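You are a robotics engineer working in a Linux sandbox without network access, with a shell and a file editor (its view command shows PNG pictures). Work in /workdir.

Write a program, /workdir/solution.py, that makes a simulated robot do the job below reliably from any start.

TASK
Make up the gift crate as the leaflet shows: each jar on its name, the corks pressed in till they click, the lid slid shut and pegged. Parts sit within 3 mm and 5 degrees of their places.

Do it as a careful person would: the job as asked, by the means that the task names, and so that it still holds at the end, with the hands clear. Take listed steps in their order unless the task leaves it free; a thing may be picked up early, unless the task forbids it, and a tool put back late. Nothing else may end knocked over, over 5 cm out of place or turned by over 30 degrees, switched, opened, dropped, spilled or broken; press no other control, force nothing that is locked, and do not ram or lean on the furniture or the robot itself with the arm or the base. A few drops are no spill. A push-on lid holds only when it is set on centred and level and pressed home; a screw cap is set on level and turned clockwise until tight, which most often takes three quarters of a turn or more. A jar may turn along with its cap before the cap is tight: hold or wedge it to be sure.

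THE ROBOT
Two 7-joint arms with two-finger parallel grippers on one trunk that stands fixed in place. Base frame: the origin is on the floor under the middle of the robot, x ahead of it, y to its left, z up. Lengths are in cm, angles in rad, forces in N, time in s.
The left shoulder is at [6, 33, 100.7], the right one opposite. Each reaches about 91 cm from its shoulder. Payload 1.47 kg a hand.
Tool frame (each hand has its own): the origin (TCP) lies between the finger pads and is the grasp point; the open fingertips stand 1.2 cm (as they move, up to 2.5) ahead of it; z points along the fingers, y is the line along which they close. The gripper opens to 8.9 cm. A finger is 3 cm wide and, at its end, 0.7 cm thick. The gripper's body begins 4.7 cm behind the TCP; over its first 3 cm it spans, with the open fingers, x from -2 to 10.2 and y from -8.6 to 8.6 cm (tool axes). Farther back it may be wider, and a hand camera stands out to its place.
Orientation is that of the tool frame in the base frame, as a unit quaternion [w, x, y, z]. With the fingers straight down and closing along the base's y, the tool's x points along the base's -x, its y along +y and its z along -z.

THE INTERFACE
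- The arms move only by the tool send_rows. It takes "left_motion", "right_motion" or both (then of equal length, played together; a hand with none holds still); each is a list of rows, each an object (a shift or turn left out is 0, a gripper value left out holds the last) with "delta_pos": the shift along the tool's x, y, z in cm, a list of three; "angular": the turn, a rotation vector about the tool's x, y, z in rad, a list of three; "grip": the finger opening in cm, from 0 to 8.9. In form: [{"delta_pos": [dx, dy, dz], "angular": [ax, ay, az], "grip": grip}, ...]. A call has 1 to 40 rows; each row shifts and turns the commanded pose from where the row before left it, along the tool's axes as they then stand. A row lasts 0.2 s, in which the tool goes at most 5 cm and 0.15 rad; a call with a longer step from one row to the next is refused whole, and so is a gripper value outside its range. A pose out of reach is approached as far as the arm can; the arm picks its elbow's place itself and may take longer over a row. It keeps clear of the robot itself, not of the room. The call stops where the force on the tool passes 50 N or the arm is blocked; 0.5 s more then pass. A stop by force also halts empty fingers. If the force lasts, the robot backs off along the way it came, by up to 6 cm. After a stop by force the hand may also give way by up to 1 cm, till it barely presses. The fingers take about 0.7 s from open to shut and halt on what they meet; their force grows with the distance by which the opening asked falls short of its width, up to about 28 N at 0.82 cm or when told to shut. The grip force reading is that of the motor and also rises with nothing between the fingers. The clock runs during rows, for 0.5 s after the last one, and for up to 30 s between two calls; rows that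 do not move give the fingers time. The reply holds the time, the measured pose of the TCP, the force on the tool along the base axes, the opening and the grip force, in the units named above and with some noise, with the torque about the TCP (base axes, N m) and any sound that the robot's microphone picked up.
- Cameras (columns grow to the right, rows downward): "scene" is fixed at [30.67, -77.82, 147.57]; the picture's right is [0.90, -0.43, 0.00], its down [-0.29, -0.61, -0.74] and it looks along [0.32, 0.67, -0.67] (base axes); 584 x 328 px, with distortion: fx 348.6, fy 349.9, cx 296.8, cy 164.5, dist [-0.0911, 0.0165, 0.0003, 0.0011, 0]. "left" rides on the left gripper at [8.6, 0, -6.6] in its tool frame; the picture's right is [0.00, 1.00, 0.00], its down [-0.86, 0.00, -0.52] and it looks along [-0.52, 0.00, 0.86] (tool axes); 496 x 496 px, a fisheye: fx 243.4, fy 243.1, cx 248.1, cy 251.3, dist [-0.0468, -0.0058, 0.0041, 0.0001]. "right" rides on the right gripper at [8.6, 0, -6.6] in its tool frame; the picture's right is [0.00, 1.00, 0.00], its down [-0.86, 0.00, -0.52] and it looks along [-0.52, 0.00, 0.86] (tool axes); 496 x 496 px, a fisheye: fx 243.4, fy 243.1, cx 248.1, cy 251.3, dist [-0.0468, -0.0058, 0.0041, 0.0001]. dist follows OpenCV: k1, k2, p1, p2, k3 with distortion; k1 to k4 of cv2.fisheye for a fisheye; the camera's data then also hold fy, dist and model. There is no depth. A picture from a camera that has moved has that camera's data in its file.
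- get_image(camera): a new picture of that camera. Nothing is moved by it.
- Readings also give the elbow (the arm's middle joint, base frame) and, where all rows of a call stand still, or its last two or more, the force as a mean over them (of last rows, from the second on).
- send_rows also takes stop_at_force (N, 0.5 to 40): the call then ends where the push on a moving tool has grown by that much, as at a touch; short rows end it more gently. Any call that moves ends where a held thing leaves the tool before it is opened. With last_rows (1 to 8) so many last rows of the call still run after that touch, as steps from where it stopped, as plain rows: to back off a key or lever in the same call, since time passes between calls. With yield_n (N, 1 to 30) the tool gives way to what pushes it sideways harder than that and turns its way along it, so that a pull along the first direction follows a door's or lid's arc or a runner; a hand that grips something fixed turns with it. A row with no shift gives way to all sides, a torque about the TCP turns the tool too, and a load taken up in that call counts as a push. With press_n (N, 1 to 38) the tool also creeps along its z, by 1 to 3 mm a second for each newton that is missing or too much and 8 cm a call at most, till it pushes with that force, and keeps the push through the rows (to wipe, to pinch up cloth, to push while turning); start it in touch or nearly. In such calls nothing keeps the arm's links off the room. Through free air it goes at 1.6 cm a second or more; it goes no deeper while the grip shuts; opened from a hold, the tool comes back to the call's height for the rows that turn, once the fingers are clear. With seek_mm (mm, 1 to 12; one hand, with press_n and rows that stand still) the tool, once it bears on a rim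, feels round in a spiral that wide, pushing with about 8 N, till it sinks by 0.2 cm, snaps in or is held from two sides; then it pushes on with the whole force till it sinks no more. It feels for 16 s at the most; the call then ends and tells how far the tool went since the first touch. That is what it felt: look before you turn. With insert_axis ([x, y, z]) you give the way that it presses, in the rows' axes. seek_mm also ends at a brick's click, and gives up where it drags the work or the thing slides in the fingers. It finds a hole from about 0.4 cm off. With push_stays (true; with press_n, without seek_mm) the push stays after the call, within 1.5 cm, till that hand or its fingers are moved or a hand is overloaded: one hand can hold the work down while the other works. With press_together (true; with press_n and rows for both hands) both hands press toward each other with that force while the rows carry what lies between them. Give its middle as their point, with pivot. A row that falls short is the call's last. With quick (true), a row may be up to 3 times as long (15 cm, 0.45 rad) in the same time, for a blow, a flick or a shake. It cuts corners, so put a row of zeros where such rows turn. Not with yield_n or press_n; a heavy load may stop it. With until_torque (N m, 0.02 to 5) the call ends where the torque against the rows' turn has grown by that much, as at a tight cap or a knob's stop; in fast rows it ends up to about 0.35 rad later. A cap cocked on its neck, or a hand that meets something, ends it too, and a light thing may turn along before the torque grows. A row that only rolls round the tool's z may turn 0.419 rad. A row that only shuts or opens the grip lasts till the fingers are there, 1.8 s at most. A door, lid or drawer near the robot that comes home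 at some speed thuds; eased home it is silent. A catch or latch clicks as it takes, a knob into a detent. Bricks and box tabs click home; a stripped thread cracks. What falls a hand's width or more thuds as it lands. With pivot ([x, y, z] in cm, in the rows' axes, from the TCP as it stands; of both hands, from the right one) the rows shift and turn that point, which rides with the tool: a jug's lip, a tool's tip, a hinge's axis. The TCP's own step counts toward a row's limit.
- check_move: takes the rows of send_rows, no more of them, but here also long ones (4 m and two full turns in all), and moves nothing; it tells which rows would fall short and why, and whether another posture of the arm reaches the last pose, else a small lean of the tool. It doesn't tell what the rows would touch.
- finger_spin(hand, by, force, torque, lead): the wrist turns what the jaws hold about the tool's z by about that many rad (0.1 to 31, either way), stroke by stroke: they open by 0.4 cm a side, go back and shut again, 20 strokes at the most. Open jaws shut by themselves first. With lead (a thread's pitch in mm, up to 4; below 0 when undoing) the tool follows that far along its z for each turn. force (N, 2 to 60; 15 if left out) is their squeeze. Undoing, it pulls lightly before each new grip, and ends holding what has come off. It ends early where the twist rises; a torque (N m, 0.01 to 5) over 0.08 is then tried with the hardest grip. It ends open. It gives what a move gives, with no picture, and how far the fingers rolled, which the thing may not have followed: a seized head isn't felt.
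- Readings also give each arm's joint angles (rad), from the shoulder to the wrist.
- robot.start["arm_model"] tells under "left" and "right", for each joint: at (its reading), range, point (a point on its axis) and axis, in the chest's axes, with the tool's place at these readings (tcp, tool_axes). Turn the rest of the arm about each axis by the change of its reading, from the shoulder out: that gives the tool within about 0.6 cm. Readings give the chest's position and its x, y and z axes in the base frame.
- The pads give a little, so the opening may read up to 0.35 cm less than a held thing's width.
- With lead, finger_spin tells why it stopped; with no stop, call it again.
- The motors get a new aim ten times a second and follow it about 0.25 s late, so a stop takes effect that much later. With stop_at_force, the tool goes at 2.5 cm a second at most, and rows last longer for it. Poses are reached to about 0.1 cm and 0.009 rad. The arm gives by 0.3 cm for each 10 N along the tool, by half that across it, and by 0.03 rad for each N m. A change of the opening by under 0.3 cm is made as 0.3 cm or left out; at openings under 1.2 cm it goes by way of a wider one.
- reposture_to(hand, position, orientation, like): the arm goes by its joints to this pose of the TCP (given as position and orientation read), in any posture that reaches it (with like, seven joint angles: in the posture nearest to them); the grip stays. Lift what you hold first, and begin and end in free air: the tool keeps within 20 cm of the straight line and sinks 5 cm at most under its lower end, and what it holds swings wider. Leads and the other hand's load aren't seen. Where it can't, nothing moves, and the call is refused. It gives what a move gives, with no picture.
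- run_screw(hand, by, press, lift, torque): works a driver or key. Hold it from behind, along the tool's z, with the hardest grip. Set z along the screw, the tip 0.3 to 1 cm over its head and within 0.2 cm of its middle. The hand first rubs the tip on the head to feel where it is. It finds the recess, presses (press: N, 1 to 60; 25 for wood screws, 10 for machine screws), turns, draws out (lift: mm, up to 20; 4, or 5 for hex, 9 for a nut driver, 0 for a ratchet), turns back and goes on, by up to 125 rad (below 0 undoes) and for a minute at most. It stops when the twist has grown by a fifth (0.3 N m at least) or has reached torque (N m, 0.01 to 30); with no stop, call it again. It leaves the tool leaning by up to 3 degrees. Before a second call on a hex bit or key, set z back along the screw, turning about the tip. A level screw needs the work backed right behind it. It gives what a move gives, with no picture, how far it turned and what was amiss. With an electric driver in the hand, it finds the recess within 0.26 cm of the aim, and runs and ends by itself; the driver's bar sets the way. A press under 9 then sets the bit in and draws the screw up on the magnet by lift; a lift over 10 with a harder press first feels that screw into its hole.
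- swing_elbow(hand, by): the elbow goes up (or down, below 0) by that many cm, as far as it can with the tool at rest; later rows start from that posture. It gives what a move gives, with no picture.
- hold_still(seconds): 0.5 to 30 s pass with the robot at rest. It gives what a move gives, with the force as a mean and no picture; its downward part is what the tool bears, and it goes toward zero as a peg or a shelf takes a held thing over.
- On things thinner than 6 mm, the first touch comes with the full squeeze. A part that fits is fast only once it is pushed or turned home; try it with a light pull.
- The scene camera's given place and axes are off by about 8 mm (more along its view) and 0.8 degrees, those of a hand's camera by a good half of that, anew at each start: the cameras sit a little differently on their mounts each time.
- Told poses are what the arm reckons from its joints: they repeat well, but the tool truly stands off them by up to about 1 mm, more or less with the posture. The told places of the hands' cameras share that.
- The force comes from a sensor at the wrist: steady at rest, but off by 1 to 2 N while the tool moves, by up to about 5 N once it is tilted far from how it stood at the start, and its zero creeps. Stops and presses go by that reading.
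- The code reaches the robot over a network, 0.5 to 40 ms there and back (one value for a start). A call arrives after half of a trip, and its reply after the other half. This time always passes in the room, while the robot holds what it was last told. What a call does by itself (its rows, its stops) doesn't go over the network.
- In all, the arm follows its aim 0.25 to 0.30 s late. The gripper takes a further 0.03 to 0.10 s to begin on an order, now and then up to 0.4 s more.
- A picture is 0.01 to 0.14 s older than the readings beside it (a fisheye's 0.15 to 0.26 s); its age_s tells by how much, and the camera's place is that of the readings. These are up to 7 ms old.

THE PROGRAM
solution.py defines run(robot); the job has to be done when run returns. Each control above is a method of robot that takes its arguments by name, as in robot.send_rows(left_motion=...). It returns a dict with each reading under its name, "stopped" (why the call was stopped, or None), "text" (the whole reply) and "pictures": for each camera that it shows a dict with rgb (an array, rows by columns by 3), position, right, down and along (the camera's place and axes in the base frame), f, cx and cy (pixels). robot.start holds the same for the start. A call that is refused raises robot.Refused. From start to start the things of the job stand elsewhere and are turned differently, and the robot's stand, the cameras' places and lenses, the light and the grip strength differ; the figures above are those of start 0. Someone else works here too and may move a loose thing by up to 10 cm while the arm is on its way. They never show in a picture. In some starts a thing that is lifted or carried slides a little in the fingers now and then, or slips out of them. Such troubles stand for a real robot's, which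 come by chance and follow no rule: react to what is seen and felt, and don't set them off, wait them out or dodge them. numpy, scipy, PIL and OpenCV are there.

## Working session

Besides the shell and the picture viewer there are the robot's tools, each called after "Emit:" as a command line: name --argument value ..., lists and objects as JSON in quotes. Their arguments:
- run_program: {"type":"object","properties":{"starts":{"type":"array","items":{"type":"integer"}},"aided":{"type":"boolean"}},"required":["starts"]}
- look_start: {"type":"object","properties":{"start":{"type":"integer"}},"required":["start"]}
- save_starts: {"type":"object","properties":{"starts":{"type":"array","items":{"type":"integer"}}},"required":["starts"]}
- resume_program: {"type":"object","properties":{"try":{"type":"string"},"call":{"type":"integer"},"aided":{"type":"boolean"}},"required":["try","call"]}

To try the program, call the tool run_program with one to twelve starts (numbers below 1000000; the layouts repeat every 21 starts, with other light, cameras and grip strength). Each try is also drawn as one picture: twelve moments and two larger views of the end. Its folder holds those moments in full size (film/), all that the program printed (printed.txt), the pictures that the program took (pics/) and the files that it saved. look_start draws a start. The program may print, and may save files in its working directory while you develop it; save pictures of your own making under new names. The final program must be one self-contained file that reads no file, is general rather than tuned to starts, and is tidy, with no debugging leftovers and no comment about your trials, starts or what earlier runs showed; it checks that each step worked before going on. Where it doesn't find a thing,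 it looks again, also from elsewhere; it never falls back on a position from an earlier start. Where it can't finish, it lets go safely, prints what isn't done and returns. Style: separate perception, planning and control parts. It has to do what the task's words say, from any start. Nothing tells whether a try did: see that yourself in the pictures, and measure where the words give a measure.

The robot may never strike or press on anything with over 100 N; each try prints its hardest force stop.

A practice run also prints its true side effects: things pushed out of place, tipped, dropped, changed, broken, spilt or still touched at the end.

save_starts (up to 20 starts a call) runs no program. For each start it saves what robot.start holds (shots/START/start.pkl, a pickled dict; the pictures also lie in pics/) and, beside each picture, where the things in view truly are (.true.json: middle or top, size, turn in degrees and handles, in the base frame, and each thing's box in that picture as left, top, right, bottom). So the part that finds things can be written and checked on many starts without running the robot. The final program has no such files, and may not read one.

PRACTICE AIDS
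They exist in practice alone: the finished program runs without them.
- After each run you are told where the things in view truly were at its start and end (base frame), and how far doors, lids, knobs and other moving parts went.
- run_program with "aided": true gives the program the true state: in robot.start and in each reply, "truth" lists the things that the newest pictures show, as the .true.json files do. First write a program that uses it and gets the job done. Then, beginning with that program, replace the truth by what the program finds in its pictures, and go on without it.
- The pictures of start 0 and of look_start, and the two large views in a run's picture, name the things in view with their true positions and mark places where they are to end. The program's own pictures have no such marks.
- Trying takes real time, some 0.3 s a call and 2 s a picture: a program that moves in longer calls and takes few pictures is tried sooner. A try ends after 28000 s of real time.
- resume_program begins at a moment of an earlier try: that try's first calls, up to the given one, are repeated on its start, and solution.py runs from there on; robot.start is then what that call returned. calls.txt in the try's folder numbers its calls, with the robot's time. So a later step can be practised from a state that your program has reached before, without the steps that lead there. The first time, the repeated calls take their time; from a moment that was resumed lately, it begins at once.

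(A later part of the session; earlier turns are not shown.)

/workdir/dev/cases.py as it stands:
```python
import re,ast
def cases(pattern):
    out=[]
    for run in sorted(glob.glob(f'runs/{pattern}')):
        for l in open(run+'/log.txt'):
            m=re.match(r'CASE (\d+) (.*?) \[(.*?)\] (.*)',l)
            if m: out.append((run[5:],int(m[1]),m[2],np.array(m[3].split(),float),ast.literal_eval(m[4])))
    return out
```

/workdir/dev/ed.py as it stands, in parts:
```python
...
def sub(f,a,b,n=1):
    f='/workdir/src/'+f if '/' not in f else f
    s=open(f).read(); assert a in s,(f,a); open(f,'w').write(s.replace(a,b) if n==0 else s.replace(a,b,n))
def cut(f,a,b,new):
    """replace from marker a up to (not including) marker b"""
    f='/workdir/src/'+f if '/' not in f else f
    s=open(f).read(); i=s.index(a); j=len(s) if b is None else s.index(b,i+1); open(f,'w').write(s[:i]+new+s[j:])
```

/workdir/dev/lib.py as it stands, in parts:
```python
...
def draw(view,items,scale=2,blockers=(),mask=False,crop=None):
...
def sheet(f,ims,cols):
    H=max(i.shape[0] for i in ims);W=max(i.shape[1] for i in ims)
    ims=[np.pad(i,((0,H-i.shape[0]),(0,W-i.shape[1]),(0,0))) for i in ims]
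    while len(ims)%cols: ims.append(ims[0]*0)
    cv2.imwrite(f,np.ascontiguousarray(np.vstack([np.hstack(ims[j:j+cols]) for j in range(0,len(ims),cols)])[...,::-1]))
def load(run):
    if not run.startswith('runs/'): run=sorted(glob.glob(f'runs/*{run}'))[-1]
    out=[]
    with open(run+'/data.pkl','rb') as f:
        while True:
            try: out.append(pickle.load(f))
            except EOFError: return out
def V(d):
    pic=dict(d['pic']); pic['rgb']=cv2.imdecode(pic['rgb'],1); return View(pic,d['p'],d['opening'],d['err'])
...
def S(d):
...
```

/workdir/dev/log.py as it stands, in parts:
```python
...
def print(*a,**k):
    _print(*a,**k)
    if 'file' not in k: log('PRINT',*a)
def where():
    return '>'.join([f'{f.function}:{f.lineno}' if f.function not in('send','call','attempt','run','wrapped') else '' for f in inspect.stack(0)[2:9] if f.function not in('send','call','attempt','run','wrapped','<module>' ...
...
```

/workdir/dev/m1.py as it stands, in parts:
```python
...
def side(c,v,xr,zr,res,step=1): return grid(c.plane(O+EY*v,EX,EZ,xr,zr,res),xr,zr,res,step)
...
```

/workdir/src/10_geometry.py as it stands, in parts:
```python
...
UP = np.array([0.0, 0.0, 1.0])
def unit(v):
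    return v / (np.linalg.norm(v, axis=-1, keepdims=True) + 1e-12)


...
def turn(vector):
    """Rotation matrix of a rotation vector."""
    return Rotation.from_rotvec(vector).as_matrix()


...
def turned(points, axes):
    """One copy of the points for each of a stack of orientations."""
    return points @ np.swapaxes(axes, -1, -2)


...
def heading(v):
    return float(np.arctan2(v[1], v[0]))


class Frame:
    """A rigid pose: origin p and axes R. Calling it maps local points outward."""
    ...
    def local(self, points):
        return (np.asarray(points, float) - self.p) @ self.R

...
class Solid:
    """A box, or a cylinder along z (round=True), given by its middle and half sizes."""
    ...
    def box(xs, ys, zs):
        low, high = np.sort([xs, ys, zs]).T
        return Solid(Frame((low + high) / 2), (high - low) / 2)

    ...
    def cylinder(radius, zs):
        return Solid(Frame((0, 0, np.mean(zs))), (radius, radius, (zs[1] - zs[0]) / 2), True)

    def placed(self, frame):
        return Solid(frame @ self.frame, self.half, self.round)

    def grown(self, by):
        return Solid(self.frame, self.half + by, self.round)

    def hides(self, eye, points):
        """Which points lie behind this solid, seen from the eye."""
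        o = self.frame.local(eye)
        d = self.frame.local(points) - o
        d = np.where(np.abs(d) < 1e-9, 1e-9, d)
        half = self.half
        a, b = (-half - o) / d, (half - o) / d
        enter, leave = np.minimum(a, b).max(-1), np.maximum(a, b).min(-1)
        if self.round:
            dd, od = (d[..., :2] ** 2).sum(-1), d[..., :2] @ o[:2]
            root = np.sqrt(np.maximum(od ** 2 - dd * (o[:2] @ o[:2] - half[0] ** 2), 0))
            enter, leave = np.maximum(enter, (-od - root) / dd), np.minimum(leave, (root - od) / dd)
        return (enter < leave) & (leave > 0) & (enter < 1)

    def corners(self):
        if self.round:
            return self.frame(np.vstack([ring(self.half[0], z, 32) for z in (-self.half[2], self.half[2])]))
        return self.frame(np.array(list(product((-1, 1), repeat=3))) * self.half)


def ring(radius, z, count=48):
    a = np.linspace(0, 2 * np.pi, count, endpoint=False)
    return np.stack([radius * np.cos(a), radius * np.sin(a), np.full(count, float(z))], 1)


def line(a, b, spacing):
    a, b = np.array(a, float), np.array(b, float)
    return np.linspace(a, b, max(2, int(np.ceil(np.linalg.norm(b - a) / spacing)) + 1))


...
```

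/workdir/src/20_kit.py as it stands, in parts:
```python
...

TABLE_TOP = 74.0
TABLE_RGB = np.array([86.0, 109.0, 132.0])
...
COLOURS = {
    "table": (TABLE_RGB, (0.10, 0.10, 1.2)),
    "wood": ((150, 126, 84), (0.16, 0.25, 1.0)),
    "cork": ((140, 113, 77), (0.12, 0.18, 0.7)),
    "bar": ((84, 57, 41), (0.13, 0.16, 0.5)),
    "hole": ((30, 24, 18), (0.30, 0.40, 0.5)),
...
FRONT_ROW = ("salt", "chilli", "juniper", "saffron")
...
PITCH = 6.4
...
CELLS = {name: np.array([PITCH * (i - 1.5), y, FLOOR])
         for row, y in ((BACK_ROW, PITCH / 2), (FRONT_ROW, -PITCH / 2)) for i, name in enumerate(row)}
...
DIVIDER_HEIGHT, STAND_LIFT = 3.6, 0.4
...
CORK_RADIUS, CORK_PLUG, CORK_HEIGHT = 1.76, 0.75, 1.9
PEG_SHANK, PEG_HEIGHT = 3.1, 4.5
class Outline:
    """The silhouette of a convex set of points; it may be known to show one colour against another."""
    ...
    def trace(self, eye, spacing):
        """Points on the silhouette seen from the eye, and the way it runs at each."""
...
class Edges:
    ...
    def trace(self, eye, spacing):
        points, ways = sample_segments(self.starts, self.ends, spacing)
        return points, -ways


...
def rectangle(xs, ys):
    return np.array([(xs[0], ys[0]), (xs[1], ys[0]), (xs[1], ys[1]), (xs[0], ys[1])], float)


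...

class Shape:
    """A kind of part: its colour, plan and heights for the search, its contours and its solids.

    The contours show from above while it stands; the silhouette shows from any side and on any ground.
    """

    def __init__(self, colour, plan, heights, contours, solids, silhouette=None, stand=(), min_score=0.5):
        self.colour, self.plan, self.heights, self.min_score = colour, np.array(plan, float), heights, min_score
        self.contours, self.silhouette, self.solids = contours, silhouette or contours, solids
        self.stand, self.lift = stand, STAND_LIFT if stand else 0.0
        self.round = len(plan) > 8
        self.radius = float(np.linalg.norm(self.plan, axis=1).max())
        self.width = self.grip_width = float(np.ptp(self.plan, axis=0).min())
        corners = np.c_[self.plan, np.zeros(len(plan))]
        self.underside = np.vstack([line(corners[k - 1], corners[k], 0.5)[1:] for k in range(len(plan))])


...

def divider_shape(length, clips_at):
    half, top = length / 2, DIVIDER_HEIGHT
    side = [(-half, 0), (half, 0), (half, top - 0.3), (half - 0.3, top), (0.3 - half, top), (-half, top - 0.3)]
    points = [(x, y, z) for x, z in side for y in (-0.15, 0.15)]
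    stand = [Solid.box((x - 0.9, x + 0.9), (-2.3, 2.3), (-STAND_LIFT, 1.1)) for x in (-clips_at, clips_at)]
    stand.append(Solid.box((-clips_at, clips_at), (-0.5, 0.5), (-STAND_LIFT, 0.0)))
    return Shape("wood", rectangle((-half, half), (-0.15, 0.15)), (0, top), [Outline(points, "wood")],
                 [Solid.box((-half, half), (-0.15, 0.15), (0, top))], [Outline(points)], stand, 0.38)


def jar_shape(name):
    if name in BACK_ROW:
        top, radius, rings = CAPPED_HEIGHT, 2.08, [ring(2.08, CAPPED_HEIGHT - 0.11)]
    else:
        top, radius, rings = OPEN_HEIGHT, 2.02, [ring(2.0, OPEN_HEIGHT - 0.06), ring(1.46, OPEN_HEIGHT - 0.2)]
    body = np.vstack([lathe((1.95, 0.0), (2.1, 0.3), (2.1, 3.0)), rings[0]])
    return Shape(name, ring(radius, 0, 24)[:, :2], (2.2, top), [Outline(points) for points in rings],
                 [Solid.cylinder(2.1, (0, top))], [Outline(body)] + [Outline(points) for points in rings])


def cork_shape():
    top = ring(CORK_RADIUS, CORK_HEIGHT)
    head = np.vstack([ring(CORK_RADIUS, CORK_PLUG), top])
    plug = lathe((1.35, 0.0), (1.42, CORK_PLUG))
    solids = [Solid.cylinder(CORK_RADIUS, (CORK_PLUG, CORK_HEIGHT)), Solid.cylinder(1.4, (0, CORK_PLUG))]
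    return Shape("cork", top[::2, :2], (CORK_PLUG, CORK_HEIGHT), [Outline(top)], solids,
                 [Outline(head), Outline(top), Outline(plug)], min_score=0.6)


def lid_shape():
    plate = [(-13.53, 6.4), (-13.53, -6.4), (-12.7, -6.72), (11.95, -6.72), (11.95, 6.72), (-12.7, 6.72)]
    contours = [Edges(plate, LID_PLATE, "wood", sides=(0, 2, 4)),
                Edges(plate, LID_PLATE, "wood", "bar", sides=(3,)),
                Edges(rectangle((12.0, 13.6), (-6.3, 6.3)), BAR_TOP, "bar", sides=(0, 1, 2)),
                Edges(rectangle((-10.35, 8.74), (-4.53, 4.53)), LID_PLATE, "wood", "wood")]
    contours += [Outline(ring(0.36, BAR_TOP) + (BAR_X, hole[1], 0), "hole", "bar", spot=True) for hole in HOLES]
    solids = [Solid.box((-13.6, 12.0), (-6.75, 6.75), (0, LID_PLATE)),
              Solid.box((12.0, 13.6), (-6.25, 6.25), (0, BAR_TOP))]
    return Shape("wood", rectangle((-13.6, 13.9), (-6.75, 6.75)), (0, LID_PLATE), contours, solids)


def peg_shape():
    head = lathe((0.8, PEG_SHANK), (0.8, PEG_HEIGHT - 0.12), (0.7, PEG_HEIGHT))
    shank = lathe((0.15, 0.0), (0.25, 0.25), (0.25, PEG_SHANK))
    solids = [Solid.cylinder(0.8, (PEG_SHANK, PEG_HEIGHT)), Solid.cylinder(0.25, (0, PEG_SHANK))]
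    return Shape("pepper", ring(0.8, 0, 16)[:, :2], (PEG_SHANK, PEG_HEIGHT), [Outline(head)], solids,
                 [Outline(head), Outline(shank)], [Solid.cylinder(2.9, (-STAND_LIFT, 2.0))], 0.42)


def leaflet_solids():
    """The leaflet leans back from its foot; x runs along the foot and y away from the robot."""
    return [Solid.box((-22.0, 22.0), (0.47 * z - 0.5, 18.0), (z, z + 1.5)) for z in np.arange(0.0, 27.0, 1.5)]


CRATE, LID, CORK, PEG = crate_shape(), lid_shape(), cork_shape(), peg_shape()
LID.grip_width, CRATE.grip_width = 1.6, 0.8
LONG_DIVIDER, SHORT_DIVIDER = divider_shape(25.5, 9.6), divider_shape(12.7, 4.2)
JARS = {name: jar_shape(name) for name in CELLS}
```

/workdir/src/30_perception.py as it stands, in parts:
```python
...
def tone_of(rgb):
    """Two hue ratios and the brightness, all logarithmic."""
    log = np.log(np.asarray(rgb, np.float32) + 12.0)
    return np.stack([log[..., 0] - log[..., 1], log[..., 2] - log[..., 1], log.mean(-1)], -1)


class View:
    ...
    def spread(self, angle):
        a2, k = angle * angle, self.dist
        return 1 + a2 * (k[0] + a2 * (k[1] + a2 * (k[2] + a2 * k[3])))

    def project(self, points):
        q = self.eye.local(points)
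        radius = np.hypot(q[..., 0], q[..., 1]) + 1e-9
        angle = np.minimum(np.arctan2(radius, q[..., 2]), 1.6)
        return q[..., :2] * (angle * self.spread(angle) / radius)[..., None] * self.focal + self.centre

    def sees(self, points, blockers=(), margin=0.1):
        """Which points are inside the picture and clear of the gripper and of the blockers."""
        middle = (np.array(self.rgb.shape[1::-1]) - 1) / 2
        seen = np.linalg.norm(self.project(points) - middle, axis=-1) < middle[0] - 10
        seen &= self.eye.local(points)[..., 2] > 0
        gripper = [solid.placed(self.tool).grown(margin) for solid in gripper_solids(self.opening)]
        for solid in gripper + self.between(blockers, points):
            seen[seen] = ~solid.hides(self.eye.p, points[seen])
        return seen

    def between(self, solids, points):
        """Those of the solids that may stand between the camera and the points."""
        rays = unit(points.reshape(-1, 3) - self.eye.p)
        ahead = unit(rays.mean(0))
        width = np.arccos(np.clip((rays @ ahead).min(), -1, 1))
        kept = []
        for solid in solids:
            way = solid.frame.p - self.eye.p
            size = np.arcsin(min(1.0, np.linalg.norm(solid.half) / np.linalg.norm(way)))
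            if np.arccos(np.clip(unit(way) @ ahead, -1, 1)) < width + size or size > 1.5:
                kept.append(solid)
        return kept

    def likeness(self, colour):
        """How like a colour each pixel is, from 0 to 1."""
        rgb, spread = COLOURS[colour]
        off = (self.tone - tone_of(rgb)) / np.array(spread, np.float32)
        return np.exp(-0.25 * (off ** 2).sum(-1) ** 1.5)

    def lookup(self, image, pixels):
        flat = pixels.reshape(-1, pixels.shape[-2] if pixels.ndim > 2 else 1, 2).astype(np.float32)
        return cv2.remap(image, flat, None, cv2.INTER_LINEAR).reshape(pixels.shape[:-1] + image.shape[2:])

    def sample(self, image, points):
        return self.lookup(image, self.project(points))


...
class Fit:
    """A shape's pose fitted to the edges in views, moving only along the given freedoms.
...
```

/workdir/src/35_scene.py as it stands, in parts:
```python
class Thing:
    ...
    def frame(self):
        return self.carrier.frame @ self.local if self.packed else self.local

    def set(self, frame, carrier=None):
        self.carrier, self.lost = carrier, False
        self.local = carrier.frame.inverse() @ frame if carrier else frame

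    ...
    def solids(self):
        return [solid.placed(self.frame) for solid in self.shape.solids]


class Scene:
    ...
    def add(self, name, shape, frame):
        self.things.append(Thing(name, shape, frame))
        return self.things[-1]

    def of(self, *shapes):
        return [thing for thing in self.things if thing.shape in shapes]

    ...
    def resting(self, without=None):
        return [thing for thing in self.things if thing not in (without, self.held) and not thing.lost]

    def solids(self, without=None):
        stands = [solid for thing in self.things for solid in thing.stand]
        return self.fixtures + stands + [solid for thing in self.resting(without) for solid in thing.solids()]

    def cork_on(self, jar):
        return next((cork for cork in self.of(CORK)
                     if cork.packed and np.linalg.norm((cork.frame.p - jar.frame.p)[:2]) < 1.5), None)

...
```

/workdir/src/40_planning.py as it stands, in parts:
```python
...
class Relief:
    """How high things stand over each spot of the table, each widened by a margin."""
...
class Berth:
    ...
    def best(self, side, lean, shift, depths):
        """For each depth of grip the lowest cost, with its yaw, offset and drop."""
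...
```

```bash
cd /workdir; cut -c1-260 runs/021_start24/log.txt | sed 's/ex:[0-9]*>trial:[0-9]*//; s/>move:[0-9]*//'
```

```text
TRIAL divider off 6
#66 133s l >park:1331>travel:1296 p[58.16 42.01 96.16] a[-0.  6.  0.] F[-0.1 -0.4 -0.1] w8.86 g0.1 J[-0.1  0.1 -0.1  1.9  0.   1.  -0.2]  
#67 137s l >travel:1296 p[57.92  1.73 99.85] a[  0.  -0. -45.] F[1.4 2.4 0.9] w3.64 g0.0 J[ 0.1  0.3  0.2  1.8  0.9  1.  -0.1]  
  L err 0.1
#68 140s r >travel:1296 p[ 64.16  -7.5  105.67] a[-0.  0. 45.] F[ 0.3 -0.3 -0.1] w2.02 g0.0 J[-0.1  0.4  0.3  1.5  0.7  1.2 -0. ]  
  R pre err 0.24
#69 145s r >creep:1302 p[64.11 -1.81 99.96] a[-0.  0. 45.] F[ 0.1 -0.3 -0.1] w2.02 g0.0 J[ 0.   0.5  0.4  1.5  0.7  1.  -0. ]  
  RESULT divider off 6 True 0.16 0.1 ["right joints allow a turn about the tool's z of: [3.142, -3.84]"]
#70 PIC 0 r _run_module_as_main:203>>look:1338 
#71 146s r  p[ 64.09  -7.46 105.65] a[-0.  0. 45.] F[ 0.1 -0.2 -0.1] w2.02 g0.1 J[-0.1  0.4  0.3  1.5  0.7  1.2 -0. ]  
TRIAL divider off 3.6
#72 150s l >park:1331>travel:1296 p[58.11 41.98 96.04] a[-0.  6.  0.] F[ 0.  -0.2 -0.1] w3.64 g0.1 J[-0.1  0.1 -0.1  1.9  0.   1.  -0.2]  
#73 153s r >park:1331>travel:1296 p[ 58.03 -41.96  96.03] a[0. 6. 0.] F[ 0.  -0.1  0.1] w2.02 g0.1 J[-0.2  0.1  0.1  1.9  0.   1.  -0.2]  
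#74 157s l >travel:1296 p[58.03  1.74 99.85] a[  0.  -0. -45.] F[1.6 2.6 0.8] w3.64 g0.1 J[ 0.1  0.3  0.2  1.8  0.8  1.  -0.1]  
  L err 0.07
#75 160s r >travel:1296 p[ 61.67  -7.42 105.55] a[-0. -0. 45.] F[ 0.2 -0.3 -0.3] w2.02 g0.1 J[-0.1  0.3  0.3  1.6  0.7  1.2 -0.1]  
  R pre err 0.08
#76 165s r >creep:1302 p[61.63 -1.76 99.92] a[-0. -0. 45.] F[ 0.3 -0.4  0. ] w2.02 g0.0 J[-0.   0.4  0.4  1.6  0.7  1.  -0.1]  
  RESULT divider off 3.6 True 0.08 0.07 ["right joints allow a turn about the tool's z of: [3.142, -4.014]"]
#77 PIC 1 r _run_module_as_main:203>>look:1338 
#78 167s r  p[ 61.65  -7.46 105.59] a[-0.  0. 45.] F[ 0.3 -0.1 -0.3] w2.02 g0.1 J[-0.1  0.3  0.4  1.6  0.7  1.2 -0.1]  
TRIAL jar outer
#79 170s l >park:1331>travel:1296 p[58.08 42.   96.03] a[-0.  6. -0.] F[ 0.4 -0.2  0. ] w3.64 g0.1 J[-0.1  0.1 -0.1  1.9  0.   1.  -0.2]  
#80 174s r >park:1331>travel:1296 p[ 58.05 -41.98  96.  ] a[-0.  6.  0.] F[0.1 0.1 0.1] w2.02 g0.0 J[-0.3  0.1  0.1  1.9  0.   1.  -0.2]  
#81 178s l >travel:1296 p[58.09  0.93 99.08] a[ 90. -45.  -0.] F[1.4 2.  1.1] w4.25 g0.1 J[0.2 0.3 0.1 1.8 0.9 1.  1.4]  
  L err 0.1
#82 182s r >travel:1296 p[ 58.    -8.55 106.7 ] a[-90. -45.   0.] F[ 0.3 -0.4  0. ] w5.62 g0.1 J[0.  0.2 0.2 1.7 0.8 1.2 1.5]  
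  R pre err 0.05
#83 186s r >creep:1302 p[ 58.03  -2.87 100.97] a[-90. -45.  -0.] F[ 0.2 -0.4  0. ] w5.62 g0.0 J[0.1 0.3 0.2 1.8 0.8 1.  1.4]  
  RESULT jar outer True 0.1 0.1 ["right joints allow a turn about the tool's z of: [1.571, -4.538]"]
#84 PIC 2 r _run_module_as_main:203>>look:1338 
#85 188s r  p[ 58.03  -8.54 106.69] a[-90. -45.  -0.] F[ 0.2 -0.2 -0.1] w5.62 g0.1 J[0.  0.2 0.2 1.7 0.8 1.2 1.5]  
TRIAL jar inner
#86 192s l >park:1331>travel:1296 p[58.07 42.01 96.02] a[0. 6. 0.] F[-0.1 -0.3  0.2] w4.25 g0.0 J[-0.1  0.1 -0.1  1.9  0.   1.  -0.2]  
#87 196s r >park:1331>travel:1296 p[ 58.04 -42.    95.98] a[ 0.  6. -0.] F[-0.1  0.1  0. ] w5.62 g0.1 J[-0.2  0.1  0.1  1.9  0.   1.  -0.2]  
#88 200s l >travel:1296 p[57.99  0.97 99.06] a[-90.  45.   0.] F[1.3 2.6 1.4] w4.25 g0.0 J[ 0.1  0.3  0.2  1.8  0.9  0.9 -1.7]  
  L err 0.02
#89 205s r >travel:1296 p[ 58.    -8.54 106.66] a[-90. -45.   0.] F[ 0.2 -0.4 -0.1] w5.62 g0.0 J[0.  0.2 0.2 1.7 0.8 1.2 1.5]  
  R pre err 0.06
#90 209s r >creep:1302 p[ 58.1   -2.9  100.98] a[-90. -45.   0.] F[ 0.1 -0.3  0. ] w5.62 g0.1 J[0.1 0.3 0.2 1.8 0.8 1.  1.4]  
  RESULT jar inner True 0.12 0.02 ["right joints allow a turn about the tool's z of: [1.571, -4.538]"]
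#91 PIC 3 r _run_module_as_main:203>>look:1338 
#92 211s r  p[ 58.    -8.6  106.64] a[-90. -45.   0.] F[ 0.2 -0.1 -0.3] w5.62 g0.0 J[0.  0.2 0.2 1.7 0.8 1.2 1.5]  
TRIAL opposed
#93 215s l >park:1331>travel:1296 p[58.02 42.05 96.09] a[-0.  6.  0.] F[ 0.1 -0.3  0.2] w4.25 g0.0 J[-0.1  0.1 -0.1  1.9  0.   1.  -0.2]  
#94 219s r >park:1331>travel:1296 p[ 57.93 -42.    96.11] a[-0.  6. -0.] F[-0.3 -0.1  0. ] w5.62 g0.0 J[-0.2  0.1  0.   1.9  0.   1.  -0.2]  
#95 224s l >travel:1296 p[58.02  1.96 98.12] a[-90.  90.  -0.] F[4.4 4.2 1.3] w3.53 g0.0 J[ 0.1  0.5  0.   1.9  1.7  1.5 -2.4]  
  L err 0.06
#96 227s r >travel:1296 p[58.04 -9.8  98.14] a[-0. -0. 90.] F[ 0.4 -0.5 -0.3] w4.93 g0.2 J[-0.4  0.5  0.4  1.9  1.4  1.4 -0.8]  
  R pre err 0.07
#97 232s r >creep:1302 p[58.07 -1.79 98.15] a[-0. -0. 90.] F[ 0.4 -0.6 -0.1] w4.93 g0.0 J[-0.2  0.5  0.5  1.9  1.5  1.3 -0.8]  
  RESULT opposed True 0.1 0.06 ["right joints allow a turn about the tool's z of: [3.84, -2.094]"]
#98 PIC 4 r _run_module_as_main:203>>look:1338 
#99 234s r  p[58.02 -9.83 98.16] a[ 0. -0. 90.] F[ 0.4 -0.3 -0.1] w4.93 g0.1 J[-0.4  0.5  0.4  1.9  1.4  1.4 -0.8]  
TRIAL opposed2
#100 238s l >park:1331>travel:1296 p[58.07 42.04 96.09] a[0. 6. 0.] F[ 0.3 -0.5  0. ] w3.53 g0.0 J[-0.1  0.1 -0.1  1.9  0.   1.  -0.2]  
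#101 242s r >park:1331>travel:1296 p[ 58.06 -42.03  96.21] a[ 0.  6. -0.] F[-0.3 -0.2  0. ] w4.93 g0.1 J[-0.2  0.1  0.1  1.9  0.   1.  -0.2]  
#102 247s l >travel:1296 p[57.99  1.92 98.1 ] a[-90.  90.  -0.] F[4.3 4.2 1.2] w3.53 g0.0 J[ 0.1  0.5  0.   1.9  1.7  1.5 -2.4]  
  L err 0.03
#103 253s r >travel:1296 p[58.08 -9.77 98.09] a[180.  -0. -90.] F[ 0.2 -0.6  0. ] w4.93 g0.0 J[-0.1  1.   0.2  1.3 -1.7 -1.5 -0.8]  
  R pre err 0.08
#104 258s r >creep:1302 p[57.98 -1.69 98.13] a[180.  -0. -90.] F[ 0.3 -0.6 -0.1] w4.93 g0.0 J[-0.   1.   0.2  1.3 -1.6 -1.4 -0.8]  
  RESULT opposed2 True 0.1 0.03 ["right joints allow a turn about the tool's z of: [3.84, -2.269]"]
#105 PIC 5 r _run_module_as_main:203>>look:1338 
#106 260s r  p[58.04 -9.75 98.08] a[-180.   -0.  -90.] F[ 0.1 -0.4 -0.3] w4.93 g0.0 J[-0.2  1.   0.2  1.3 -1.7 -1.5 -0.8]  


PRINT cpu 1 pics 6 calls 106
```

```bash
cd /workdir
cat > dev/t.py <<'E'
exec(open('/workdir/dev/lib.py').read())
ims=[]; 
for run in ('019_start24','019_start27','019_start30'):
  D=load(run); done=set()
  for d in D:
    if 'check_hold' in d['where'] and 'divider' in S(d).held.name:
        sc=S(d); t=sc.held; v=V(d)
        if t.name in done: continue
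        done.add(t.name); h=t.shape.plan[:,0].max()+0.75
        xs=np.arange(-h,h,0.04); zs=np.arange(4.2,-0.6,-0.04)
        P=np.stack(np.broadcast_arrays(xs[None],0.0,zs[:,None]),-1); im=v.sample(v.rgb,t.frame(P))
        core=im[40:90,30:100].reshape(-1,3); print(run,t.name,np.median(core,0),tone_of(np.median(core,0))-tone_of(COLOURS['wood'][0]))
        im=np.clip(im*1.3,0,255).astype(np.uint8)
        for z in range(0,4): im[int((4.2-z)/0.04),:8]=255
        ims.append(im)
rows=[np.hstack(ims[k:k+2]) for k in range(0,len(ims),2)]
D=load('019_start24'); un=[]
sc=S(D[30])
for name in CELLS:
    t=sc.of(JARS[name])[0]; best=None
    for d in D[:45]:
        v=V(d); e=t.frame.local(v.eye.p); el=np.arctan2(e[2],np.hypot(*e[:2])); P=t.frame(np.array([[2.2*np.cos(a),2.2*np.sin(a),z] for a in heading(e)+np.linspace(-.8,.8,5) for z in (.3,2,4)]))
        if v.sees(P,sc.solids(t)).all() and d['n']>11:
            q=np.cos(el)/np.linalg.norm(e)
            if best is None or q>best[0]: best=(q,v,e)
    if best:
        q,v,e=best; A=heading(e)+np.linspace(-1.3,1.3,120); zs=np.arange(5.6,-0.4,-0.04)
        P=np.stack(np.broadcast_arrays(2.1*np.cos(A)[None],2.1*np.sin(A)[None],zs[:,None]),-1); im=np.clip(v.sample(v.rgb,t.frame(P))*1.2,0,255).astype(np.uint8)
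        for z in range(0,6): im[int((5.6-z)/0.04),:8]=(255,0,255)
        un.append(im)
sheet('v/a.png',rows+[np.hstack(un)],1)
E
rm -f v/a.png; python3 dev/t.py
```

```text
019_start24 long divider [148.861 118.359  75.011] [ 0.05  -0.041 -0.054]
019_start24 short divider [103.995  80.671  50.357] [ 0.064 -0.033 -0.388]
019_start27 long divider [159.078 128.359  82.604] [ 0.038 -0.032  0.019]
019_start27 short divider [78.044 58.139 34.432] [ 0.089 -0.05  -0.663]
019_start30 long divider [154.863 123.569  79.166] [ 0.047 -0.034 -0.013]
019_start30 short divider [87.253 64.732 37.583] [ 0.097 -0.074 -0.579]
```

View /workdir/v/a.png

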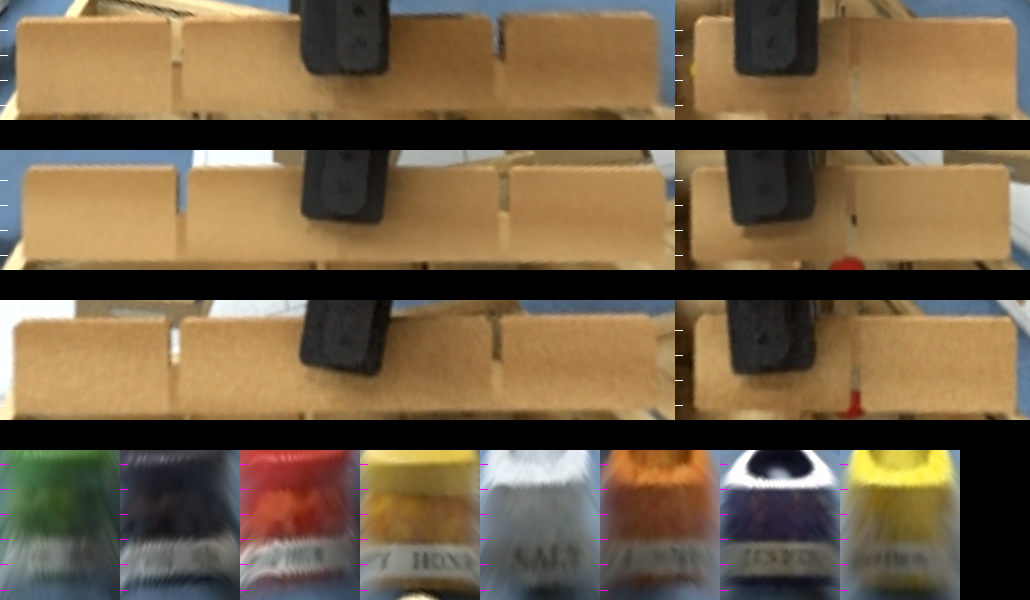

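```bash
cd /workdir; cp -r src src_v2; cat > dev/t.py <<'E'
exec(open('/workdir/dev/lib.py').read()); exec(open('dev/cases.py').read())
C=cases('020_*'); ims=[]
for k,shape,idx in ((0,LONG_DIVIDER,0),(17,LONG_DIVIDER,0),(20,SHORT_DIVIDER,1),(11,PEG,0)):
    run,n,*_=C[k]; D=load(run); t=S(D[21]).of(shape)[idx]; v=V(D[n+1 if k!=11 else n+3])
    for z in ((-0.0,1.0) if shape is not PEG else (2.0,)):
        xs=np.arange(-12,12,0.05) if shape is LONG_DIVIDER else np.arange(-8,8,0.05); ys=np.arange(4,-4,-0.05) if shape is LONG_DIVIDER else np.arange(8,-8,-0.05)
        im=np.clip(v.sample(v.rgb,t.frame(np.stack(np.broadcast_arrays(xs[None],ys[:,None],z),-1)))*1.7,0,255).astype(np.uint8)
        im[::20,::20]=(255,255,0); im[len(ys)//2-1:len(ys)//2+2,len(xs)//2-1:len(xs)//2+2]=(255,0,0); ims.append(im)
    print(t.frame.p,np.degrees(t.frame.yaw),[u.frame.p for u in S(D[21]).of(shape)])
sheet('v/a.png',[np.hstack(ims[:2]),np.hstack(ims[2:4]),np.hstack(ims[4:])],1)
im=cv2.imread('v/a.png'); im=np.vstack([im[:160],im[320:480],im[640:]]); cv2.imwrite('v/a.png',cv2.resize(im,None,fx=1.3,fy=1.3))
E
rm -f v/a.png; python3 dev/t.py
```

```text
[55.943 -2.142 74.4  ] -96.91612291215182 [array([55.943, -2.142, 74.4  ])]
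[57.576 -7.108 74.4  ] -95.51579568416892 [array([57.576, -7.108, 74.4  ])]
[ 58.27  -28.832  74.4  ] -9.825815486758698 [array([ 57.541, -33.221,  74.4  ]), array([ 58.27 , -28.832,  74.4  ]), array([ 56.833, -37.535,  74.4  ])]
[ 60.222 -49.318  74.4  ] 0.0 [array([ 60.222, -49.318,  74.4  ]), array([ 56.732, -47.147,  74.4  ])]
```

View /workdir/v/a.png

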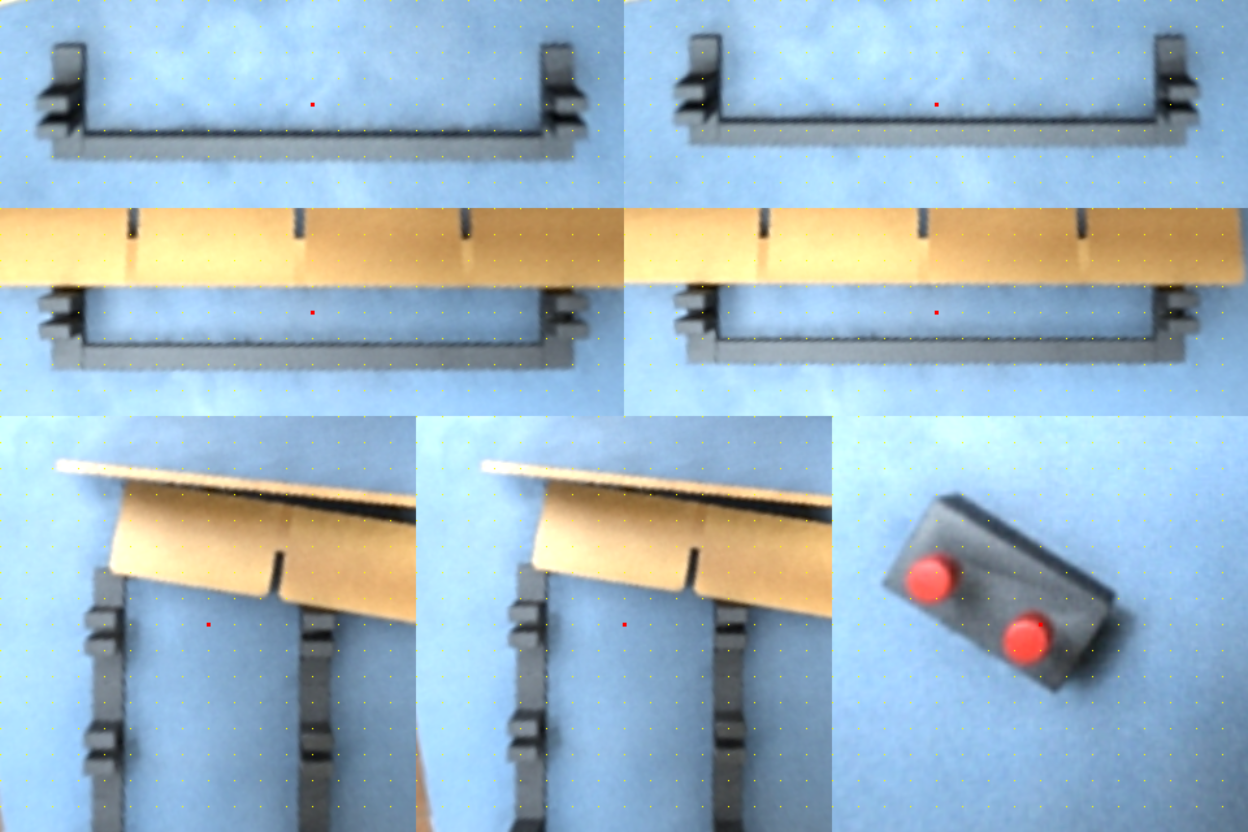

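```bash
cd /workdir; cat > /tmp/e.py <<'E'
exec(open('dev/ed.py').read())
g,k,p,s='src/10_geometry.py','src/20_kit.py','src/30_perception.py','src/35_scene.py'
cut(g,'    def hides(self, eye, points):','    def corners(self):','''    def entry(self, eye, ways):
        """How many times its way each ray from the eye goes before it meets this solid; infinite if it doesn't."""
        o, d, half = self.frame.local(eye), ways @ self.frame.R, self.half
        d = np.where(np.abs(d) < 1e-9, 1e-9, d)
        a, b = (-half - o) / d, (half - o) / d
        enter, leave = np.minimum(a, b).max(-1), np.maximum(a, b).min(-1)
        if self.round:
            dd, od = (d[..., :2] ** 2).sum(-1), d[..., :2] @ o[:2]
            root = np.sqrt(np.maximum(od ** 2 - dd * (o[:2] @ o[:2] - half[0] ** 2), 0))
            enter, leave = np.maximum(enter, (-od - root) / dd), np.minimum(leave, (root - od) / dd)
        return np.where((enter < leave) & (leave > 0), enter, np.inf)

    def gap(self, points):
        """How far the points are outside this solid; below 0 they are in it."""
        beyond = np.abs(self.frame.local(points))
        if self.round:
            beyond[..., :2] = np.linalg.norm(beyond[..., :2], axis=-1, keepdims=True)
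        return (beyond - self.half).max(-1)

''')
sub(p,'seen[seen] = ~solid.hides(self.eye.p, points[seen])','seen[seen] = solid.entry(self.eye.p, points[seen] - self.eye.p) >= 1')
sub(k,'''    "cork": (''','''    "plywood": ((156, 124, 80), (0.08, 0.12, 0.9)),
    "label": ((140, 140, 134), (0.10, 0.14, 1.0)),
    "cork": (''')
cut(k,'    stand = [Solid.box((x - 0.9','def jar_shape','''    stand = [Solid.box((x - 0.6, x + 0.6), (-y, y), (-STAND_LIFT, z))
             for x in (-clips_at, clips_at) for y, z in ((2.25, 0.0), (0.9, 1.05))]
    stand.append(Solid.box((-clips_at, clips_at), (-2.25, -1.2), (-STAND_LIFT, 0.0)))
    shape = Shape("wood", rectangle((-half, half), (-0.15, 0.15)), (0, top), [Outline(points, "wood")],
                  [Solid.box((-half, half), (-0.15, 0.15), (0, top))], [Outline(points)], stand, 0.38)
    shape.sketch = plate_sketch(half, slots, slot_zs)
    return shape


''')
sub(k,'def divider_shape(length, clips_at):','def divider_shape(length, clips_at, slots, slot_zs):')
sub(k,'LONG_DIVIDER, SHORT_DIVIDER = divider_shape(25.5, 9.6), divider_shape(12.7, 4.2)','''LONG_DIVIDER = divider_shape(25.5, 9.4, (-PITCH, 0.0, PITCH), (1.8, DIVIDER_HEIGHT))
SHORT_DIVIDER = divider_shape(12.7, 3.9, (0.0,), (0.0, 1.8))''')
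sub(k,'class Shape:','''class Sketch:
    """A rough drawing of a part, for seeking it in any pose: dabs of its colours and strokes along its edges.

    A dab is (point, normal, area, colour), a stroke (point, way, length, normal on one side, on the other).
    """

    def __init__(self, dabs, strokes, hull):
        self.dabs, self.normals, self.areas, colours = (np.array(column) for column in zip(*dabs))
        self.palette, self.colours = np.unique(colours, return_inverse=True)
        self.strokes, self.ways, self.lengths, *self.sides = (np.array(column, float) for column in zip(*strokes))
        self.hull, self.middle = hull, (hull.min(0) + hull.max(0)) / 2


def lathe_sketch(profile, colours):
    """A round part, given from the middle of its foot to that of its top, as drawn from its x side."""
    corners = np.array([(radius, 0.0, z) for radius, z in profile])
    middles, ways = (corners[1:] + corners[:-1]) / 2, np.diff(corners, axis=0)
    lengths, normals = np.linalg.norm(ways, axis=1), np.cross((0.0, 1.0, 0.0), unit(ways))
    dabs, strokes = [], []
    for spin in map(turn_z, np.radians(np.arange(0, 360, 40))):
        dabs += [(spin @ p, spin @ n, length * p[0], colour) for p, n, length, colour in zip(middles, normals, lengths, colours)
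                 if (spin @ n)[0] > 0.3 or abs(n[2]) > 0.5]
        strokes += [(spin @ p, spin[:, 1], 0.7 * p[0], spin @ a, spin @ b) for p, a, b in zip(corners[1:], normals, normals[1:])
                    if spin[0, 0] > 0 or abs(a[2]) + abs(b[2]) > 0.5]
    for spin, (p, way, length) in product(map(turn_z, (np.pi / 2, -np.pi / 2)), zip(middles, ways, lengths)):
        if way[2] > 0.7:
            strokes += [(spin @ (p + k * way), spin @ unit(way), length, (1, 0, 0), (1, 0, 0)) for k in (-0.25, 0.25)]
    return Sketch(dabs, strokes, np.vstack([ring(radius, z, 12) for radius, z in profile[1:-1]]))


def plate_sketch(half, slots, slot_zs):
    faces = ((0, 1, 0), (0, -1, 0))
    xs = np.linspace(1 - half, half - 1, 2 * int(half / 2))
    dabs = [((x, 0, z), normal, 1.0, "plywood") for x, z, normal in product(xs, (0.7, 2.9), faces)]
    strokes = [((x, 0, z), (1, 0, 0), 2.0, *faces) for x, z in product(xs, (0, DIVIDER_HEIGHT))]
    strokes += [((x, 0, z), UP, 2.0, *faces) for x, z in product((-half, half), (0.7, 1.8, 2.9))]
    strokes += [((x + dx, 0, z), UP, 0.7, *faces) for x, dx in product(slots, (-0.2, 0.2)) for z in np.linspace(*slot_zs, 4)[1:3]]
    hull = np.vstack([line((-half, 0, z), (half, 0, z), 0.7) for z in (0, 1.8, DIVIDER_HEIGHT)])
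    return Sketch(dabs, strokes, hull)


class Shape:''')
cut(k,'    return Shape(name, ring(radius','def cork_shape','''    shape = Shape(name, ring(radius, 0, 24)[:, :2], (2.2, top), [Outline(points) for points in rings],
                  [Solid.cylinder(2.1, (0, top))], [Outline(body)] + [Outline(points) for points in rings])
    profile = [(0, 0), (2.05, 0), (2.1, 0.5), (2.1, 1.9), (radius, top)] + [(1.46, top)] * (name in FRONT_ROW) + [(0, top)]
    shape.sketch = lathe_sketch(profile, [name, name, "label", name, name, name])
    return shape


''')
cut(k,'    return Shape("cork"','def lid_shape','''    shape = Shape("cork", top[::2, :2], (CORK_PLUG, CORK_HEIGHT), [Outline(top)], solids,
                  [Outline(head), Outline(top), Outline(plug)], min_score=0.6)
    profile = [(0, 0), (1.35, 0), (1.42, CORK_PLUG), (CORK_RADIUS, CORK_PLUG), (CORK_RADIUS, CORK_HEIGHT), (0, CORK_HEIGHT)]
    shape.sketch = lathe_sketch(profile, ["cork"] * 5)
    return shape


''')
cut(k,'    return Shape("pepper"','def leaflet_solids','''    shape = Shape("pepper", ring(0.8, 0, 16)[:, :2], (PEG_SHANK, PEG_HEIGHT), [Outline(head)], solids,
                  [Outline(head), Outline(shank)], [Solid.cylinder(2.9, (-STAND_LIFT, 2.0))], 0.42)
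    profile = [(0, 0), (0.25, 0), (0.25, PEG_SHANK), (0.8, PEG_SHANK), (0.8, PEG_HEIGHT), (0, PEG_HEIGHT)]
    shape.sketch = lathe_sketch(profile, ["wood"] * 2 + ["pepper"] * 3)
    return shape


''')
sub(p,'''    def sees(self, points, blockers=(), margin=0.1):''','''    def rays(self):
        """The direction that each pixel looks in."""
        flat = (np.stack(np.meshgrid(*map(np.arange, self.rgb.shape[1::-1])), -1) - self.centre) / self.focal
        angle = radius = np.linalg.norm(flat, axis=-1, keepdims=True) + 1e-9
        for _ in range(4):
            angle = radius / self.spread(angle)
        return np.dstack([flat * np.sin(angle) / radius, np.cos(angle)]) @ self.eye.R.T

    def sees(self, points, blockers=(), margin=0.1):''')
open('src/33_fallen.py','w').write('''

class Evidence:
    """What in a view speaks for a fallen part: edges, and its colours where nothing known explains them."""

    def __init__(self, view, sketch, known):
        self.view, self.sketch = view, sketch
        eye, rays = view.eye.p, view.rays()[::2, ::2]
        depth = (TABLE_TOP - eye[2]) / np.minimum(rays[..., 2], -1e-3)
        likeness = {colour: view.likeness(colour)[::2, ::2] for colour in COLOURS}
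        explained = 1.0 * ((eye + rays * depth[..., None])[..., 0] < TABLE_EDGE + 1)
        for solid, colours in known:
            near = rays @ unit(solid.frame.p - eye) > np.cos(solid.size_from(eye))
            entry = np.full_like(depth, np.inf)
            entry[near] = solid.entry(eye, rays[near])
            explained = np.where(entry < depth, np.max([likeness[colour] for colour in colours], 0), explained)
            depth = np.minimum(depth, entry)
        self.depth = (depth * view.sees(eye + 15.0 * rays, margin=0.3)).astype(np.float32)
        explained = np.maximum(explained, likeness["table"])
        self.tints = np.dstack([likeness[colour] - 0.7 * explained for colour in sketch.palette]).astype(np.float32)
        down, right = np.gradient(view.smooth / (view.smooth.mean(-1, keepdims=True) + 60), axis=(0, 1))
        doubled = ((right + 1j * down) ** 2).sum(-1)
        doubled /= np.abs(doubled) + 0.05 ** 2
        self.edges = np.dstack([doubled.real, doubled.imag]).astype(np.float32)

    def scores(self, middles, axes, blur, round):
        """How well the sketch matches at each of these poses, and how much of it shows, with the view blurred."""
        view, sketch = self.view, self.sketch
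        towards = view.eye.p - middles
        facing = (unit(towards)[:, None] @ axes)[:, 0]
        if round:
            axes = axes @ turn(np.arctan2(facing[:, 1], facing[:, 0])[:, None] * UP)
            facing = (unit(towards)[:, None] @ axes)[:, 0]

        def place(points):
            offsets = turned(points - sketch.middle, axes) - towards[:, None]
            pixels = view.project((view.eye.p + offsets).astype(np.float32))
            return pixels, np.linalg.norm(offsets, axis=-1) < view.lookup(self.depth, pixels / 2) + 0.7

        pixels, seen = place(sketch.dabs)
        tints = view.lookup(cv2.GaussianBlur(self.tints, (0, 0), blur / 2), pixels / 2).reshape(*seen.shape, -1)
        weights = sketch.areas * np.maximum(facing @ sketch.normals.T, 0)
        tint = (tints[:, np.arange(seen.shape[1]), sketch.colours] * weights * seen).sum(1) / (weights.sum(1) + 0.05 * sketch.areas.sum())

        pixels, seen = place(sketch.strokes)
        ways = unit(place(sketch.strokes + 0.1 * sketch.ways)[0] - pixels)
        edges = view.lookup(cv2.GaussianBlur(self.edges, (0, 0), blur), pixels) * np.hypot(1, blur / 2.5)
        agree = edges[..., 0] * (ways[..., 1] ** 2 - ways[..., 0] ** 2) - 2 * edges[..., 1] * ways[..., 0] * ways[..., 1]
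        weights = sketch.lengths * np.clip(0.5 + 3 * np.maximum(*(facing @ side.T for side in sketch.sides)), 0, 1)
        edge = ((np.minimum(agree, 0.8) - 0.15) * weights * seen).sum(1) / weights.sum(1)
        return 0.4 * tint + edge


def seek_fallen(views, shape, known, relief, centre, reach):
    """The likeliest pose of a part that may lie any way up on anything, as (score, frame).

    Poses drawn at random are let down onto the relief; the best are then varied, less and less.
    """
    random, sketch = np.random.default_rng(0), shape.sketch
    evidence = [Evidence(view, sketch, known) for view in views]
    hull, size = sketch.hull - sketch.middle, np.abs(sketch.hull - sketch.middle).max()
    count = 40000
    pitch = random.normal(0, 0.35, count) * (random.random(count) < 0.5) * min(1, 6 / size)
    roll = np.where(random.random(count) < 0.6, random.integers(4, size=count) * np.pi / 2, random.uniform(0, 2 * np.pi, count))
    axes = Rotation.from_euler("ZYX", np.c_[random.uniform(0, 2 * np.pi, count), pitch * (not shape.round), roll]).as_matrix()
    middles = np.c_[centre[:2] + random.uniform(-reach, reach, (count, 2)), np.zeros(count)]
    middles[:, 2] -= relief.room(turned(hull, axes) + middles[:, None])
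    for step, keep in ((0.7, 400), (0.5, 200), (0.35, 120), (0.25, 80), (0.18, 60), (0.12, 40), (0.08, 30), (0.05, 1)):
        room = relief.room(turned(hull, axes) + middles[:, None])
        scores = np.mean([e.scores(middles, axes, max(1.0, 7 * step), shape.round) for e in evidence], 0)
        scores -= 0.15 * np.maximum(np.abs(room) - 0.3, 0)
        kept = np.argsort(-scores)[:keep]
        if keep > 1:
            kept = np.repeat(kept, 30)
            varied = random.normal(0, step, (len(kept), 6)) * (np.arange(len(kept)) % 30 > 0)[:, None]
            varied *= random.random(varied.shape) < 0.6
            lever = np.full(3, size) if shape.round else np.array([1.8, size, size])
            flips = np.pi * (random.random((len(kept), 1)) < 0.2) * (1, 0, 0)
            middles = middles[kept] + varied[:, :3]
            axes = axes[kept] @ turn(varied[:, 3:] / lever) @ turn(flips)
    best = kept[0]
    return scores[best], Frame(middles[best] - axes[best] @ sketch.middle, axes[best])
''')
sub(g,'''    def gap(self, points):''','''    def size_from(self, eye):
        """The angle, seen from the eye, from this solid's middle to beyond its border."""
        ratio = np.linalg.norm(self.half) / np.linalg.norm(self.frame.p - eye)
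        return np.arcsin(ratio) if ratio < 1 else np.pi

    def gap(self, points):''')
cut(p,'        kept = []\n        for solid in solids:','    def likeness','''        return [solid for solid in solids
                if np.arccos(np.clip(unit(solid.frame.p - self.eye.p) @ ahead, -1, 1)) < width + solid.size_from(self.eye.p)]

''')
sub(k,'TABLE_TOP = 74.0','TABLE_TOP, TABLE_EDGE = 74.0, 50.0')
sub(s,'''    def cork_on(self, jar):''','''    def painted(self, without):
        """The solids in the room, each with the colours that it may show."""
        painted = [(solid, ("label", "salt")) for solid in self.fixtures]
        painted += [(solid, ("olive",)) for thing in self.things for solid in thing.stand]
        for thing in self.resting(without):
            painted += [(solid, (thing.shape.colour, "label")) for solid in thing.solids()]
        return painted

    def cork_on(self, jar):''')
E
python3 /tmp/e.py
cat > dev/t_fall.py <<'E'
# t_fall.py pattern case...   (no cases: all but lids)
exec(open('/workdir/dev/lib.py').read()); exec(open('dev/cases.py').read())
C=cases(sys.argv[1]); ks=[int(a) for a in sys.argv[2:]] or [k for k,c in enumerate(C) if c[2]!='lid']
def one(k):
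    run,n,name,p,T=C[k]; D=load(run); views=[V(D[n+j]) for j in range(1,5)]; sc=S(D[n]); t=[t for t in sc.things if t.lost][-1]
    first=S(D[min(22,n-1)])
    for u in sc.things: u.stand=[]
    sc.crate.stand=[s.placed(u.frame) for u in first.things if u.stand for s in u.shape.stand]
    t0=time.time(); c=np.array(T['centre']) if T else p
    score,f=seek_fallen(views,t.shape,sc.painted(t),Relief([s.grown(-0.1) for s in sc.solids(t)],0),c,10)
    fit=Fit(views,t.shape,f,[(0,.3),(1,.3),(2,.3),(3,.1),(4,.1),(5,.1)],sc.solids(t),(3,2),Frame(f(t.shape.sketch.middle)),t.shape.silhouette)
    g=fit.frame; m=g(t.shape.sketch.middle)
    line_=f"{k} {name[:7]} sc{score:.2f} sh{fit.share:.2f} z{m[2]:.1f} tilt{np.degrees(f.tilt):.0f}/{np.degrees(g.tilt):.0f} "+(f"true {T['tilt']} err {(m-T['centre']).round(1)}" if T else '')+f' {time.time()-t0:.0f}s'
    im=draw(views[2],[],2); sk=t.shape.sketch
    for s in t.shape.silhouette:
        for q in (views[2].project(g(s.trace(g.local(views[2].eye.p),0.4)[0]))+.5)*2: cv2.circle(im,tuple(np.round(q*8).astype(int)),7,(0,255,0),-1,cv2.LINE_AA,3)
    cv2.circle(im,tuple(((views[2].project(g([0,0,t.shape.heights[1]]))+.5)*2).astype(int)),4,(255,0,255),-1)
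    r=120 if t.shape.round else 240; q=((views[2].project(m)+.5)*2).astype(int).clip(0,991); im=cv2.resize(np.pad(im,((r,r),(r,r),(0,0)))[q[1]:q[1]+2*r,q[0]:q[0]+2*r],(200,200),interpolation=cv2.INTER_AREA)
    cv2.putText(im,str(k),(3,16),0,0.6,(255,255,0),2); return line_,im
from multiprocessing import Pool
R=Pool(2).map(one,ks,1); print('\n'.join(r[0] for r in R)); sheet('v/a.png',[r[1] for r in R],7)
E
export OMP_NUM_THREADS=1; rm -f v/a.png; python3 dev/t_fall.py '020_*' 0 1 17 18 20 29 31 44 46 59 2 4 6 70 32 36 37 62 12 13 14
```

```text
multiprocessing.pool.RemoteTraceback: 
"""
Traceback (most recent call last):
  File "/workdir/dev/t_fall.py", line 10, in one
    score,f=seek_fallen(views,t.shape,sc.painted(t),Relief([s.grown(-0.1) for s in sc.solids(t)],0),c,10)
            ~~~~~~~~~~~^^^^^^^^^^^^^^^^^^^^^^^^^^^^^^^^^^^^^^^^^^^^^^^^^^^^^^^^^^^^^^^^^^^^^^^^^^^^^^^^^^
  File "/workdir/src/33_fallen.py", line 70, in seek_fallen
    scores = np.mean([e.scores(middles, axes, max(1.0, 7 * step), shape.round) for e in evidence], 0)
                      ~~~~~~~~^^^^^^^^^^^^^^^^^^^^^^^^^^^^^^^^^^^^^^^^^^^^^^^^
  File "/workdir/src/33_fallen.py", line 40, in scores
    pixels, seen = place(sketch.dabs)
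                   ~~~~~^^^^^^^^^^^^^
  File "/workdir/src/33_fallen.py", line 38, in place
    return pixels, np.linalg.norm(offsets, axis=-1) < view.lookup(self.depth, pixels / 2) + 0.7
                                                      ~~~~~~~~~~~^^^^^^^^^^^^^^^^^^^^^^^^
  File "/workdir/src/30_perception.py", line 85, in lookup
    return cv2.remap(image, flat, None, cv2.INTER_LINEAR).reshape(pixels.shape[:-1] + image.shape[2:])
           ~~~~~~~~~^^^^^^^^^^^^^^^^^^^^^^^^^^^^^^^^^^^^^
cv2.error: OpenCV(4.12.0) /io/opencv/modules/imgproc/src/imgwarp.cpp:1713: error: (-215:Assertion failed) dst.cols < SHRT_MAX && dst.rows < SHRT_MAX && src.cols < SHRT_MAX && src.rows < SHRT_MAX in function 'remap'

"""

The above exception was the direct cause of the following exception:

Traceback (most recent call last):
  File "/workdir/dev/t_fall.py", line 21, in <module>
    R=Pool(2).map(one,ks,1); print('\n'.join(r[0] for r in R)); sheet('v/a.png',[r[1] for r in R],7)
cv2.error: OpenCV(4.12.0) /io/opencv/modules/imgproc/src/imgwarp.cpp:1713: error: (-215:Assertion failed) dst.cols < SHRT_MAX && dst.rows < SHRT_MAX && src.cols < SHRT_MAX && src.rows < SHRT_MAX in function 'remap'
```

View /workdir/v/a.png

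```text
The path /workdir/v/a.png does not exist. Please provide a valid path.
```

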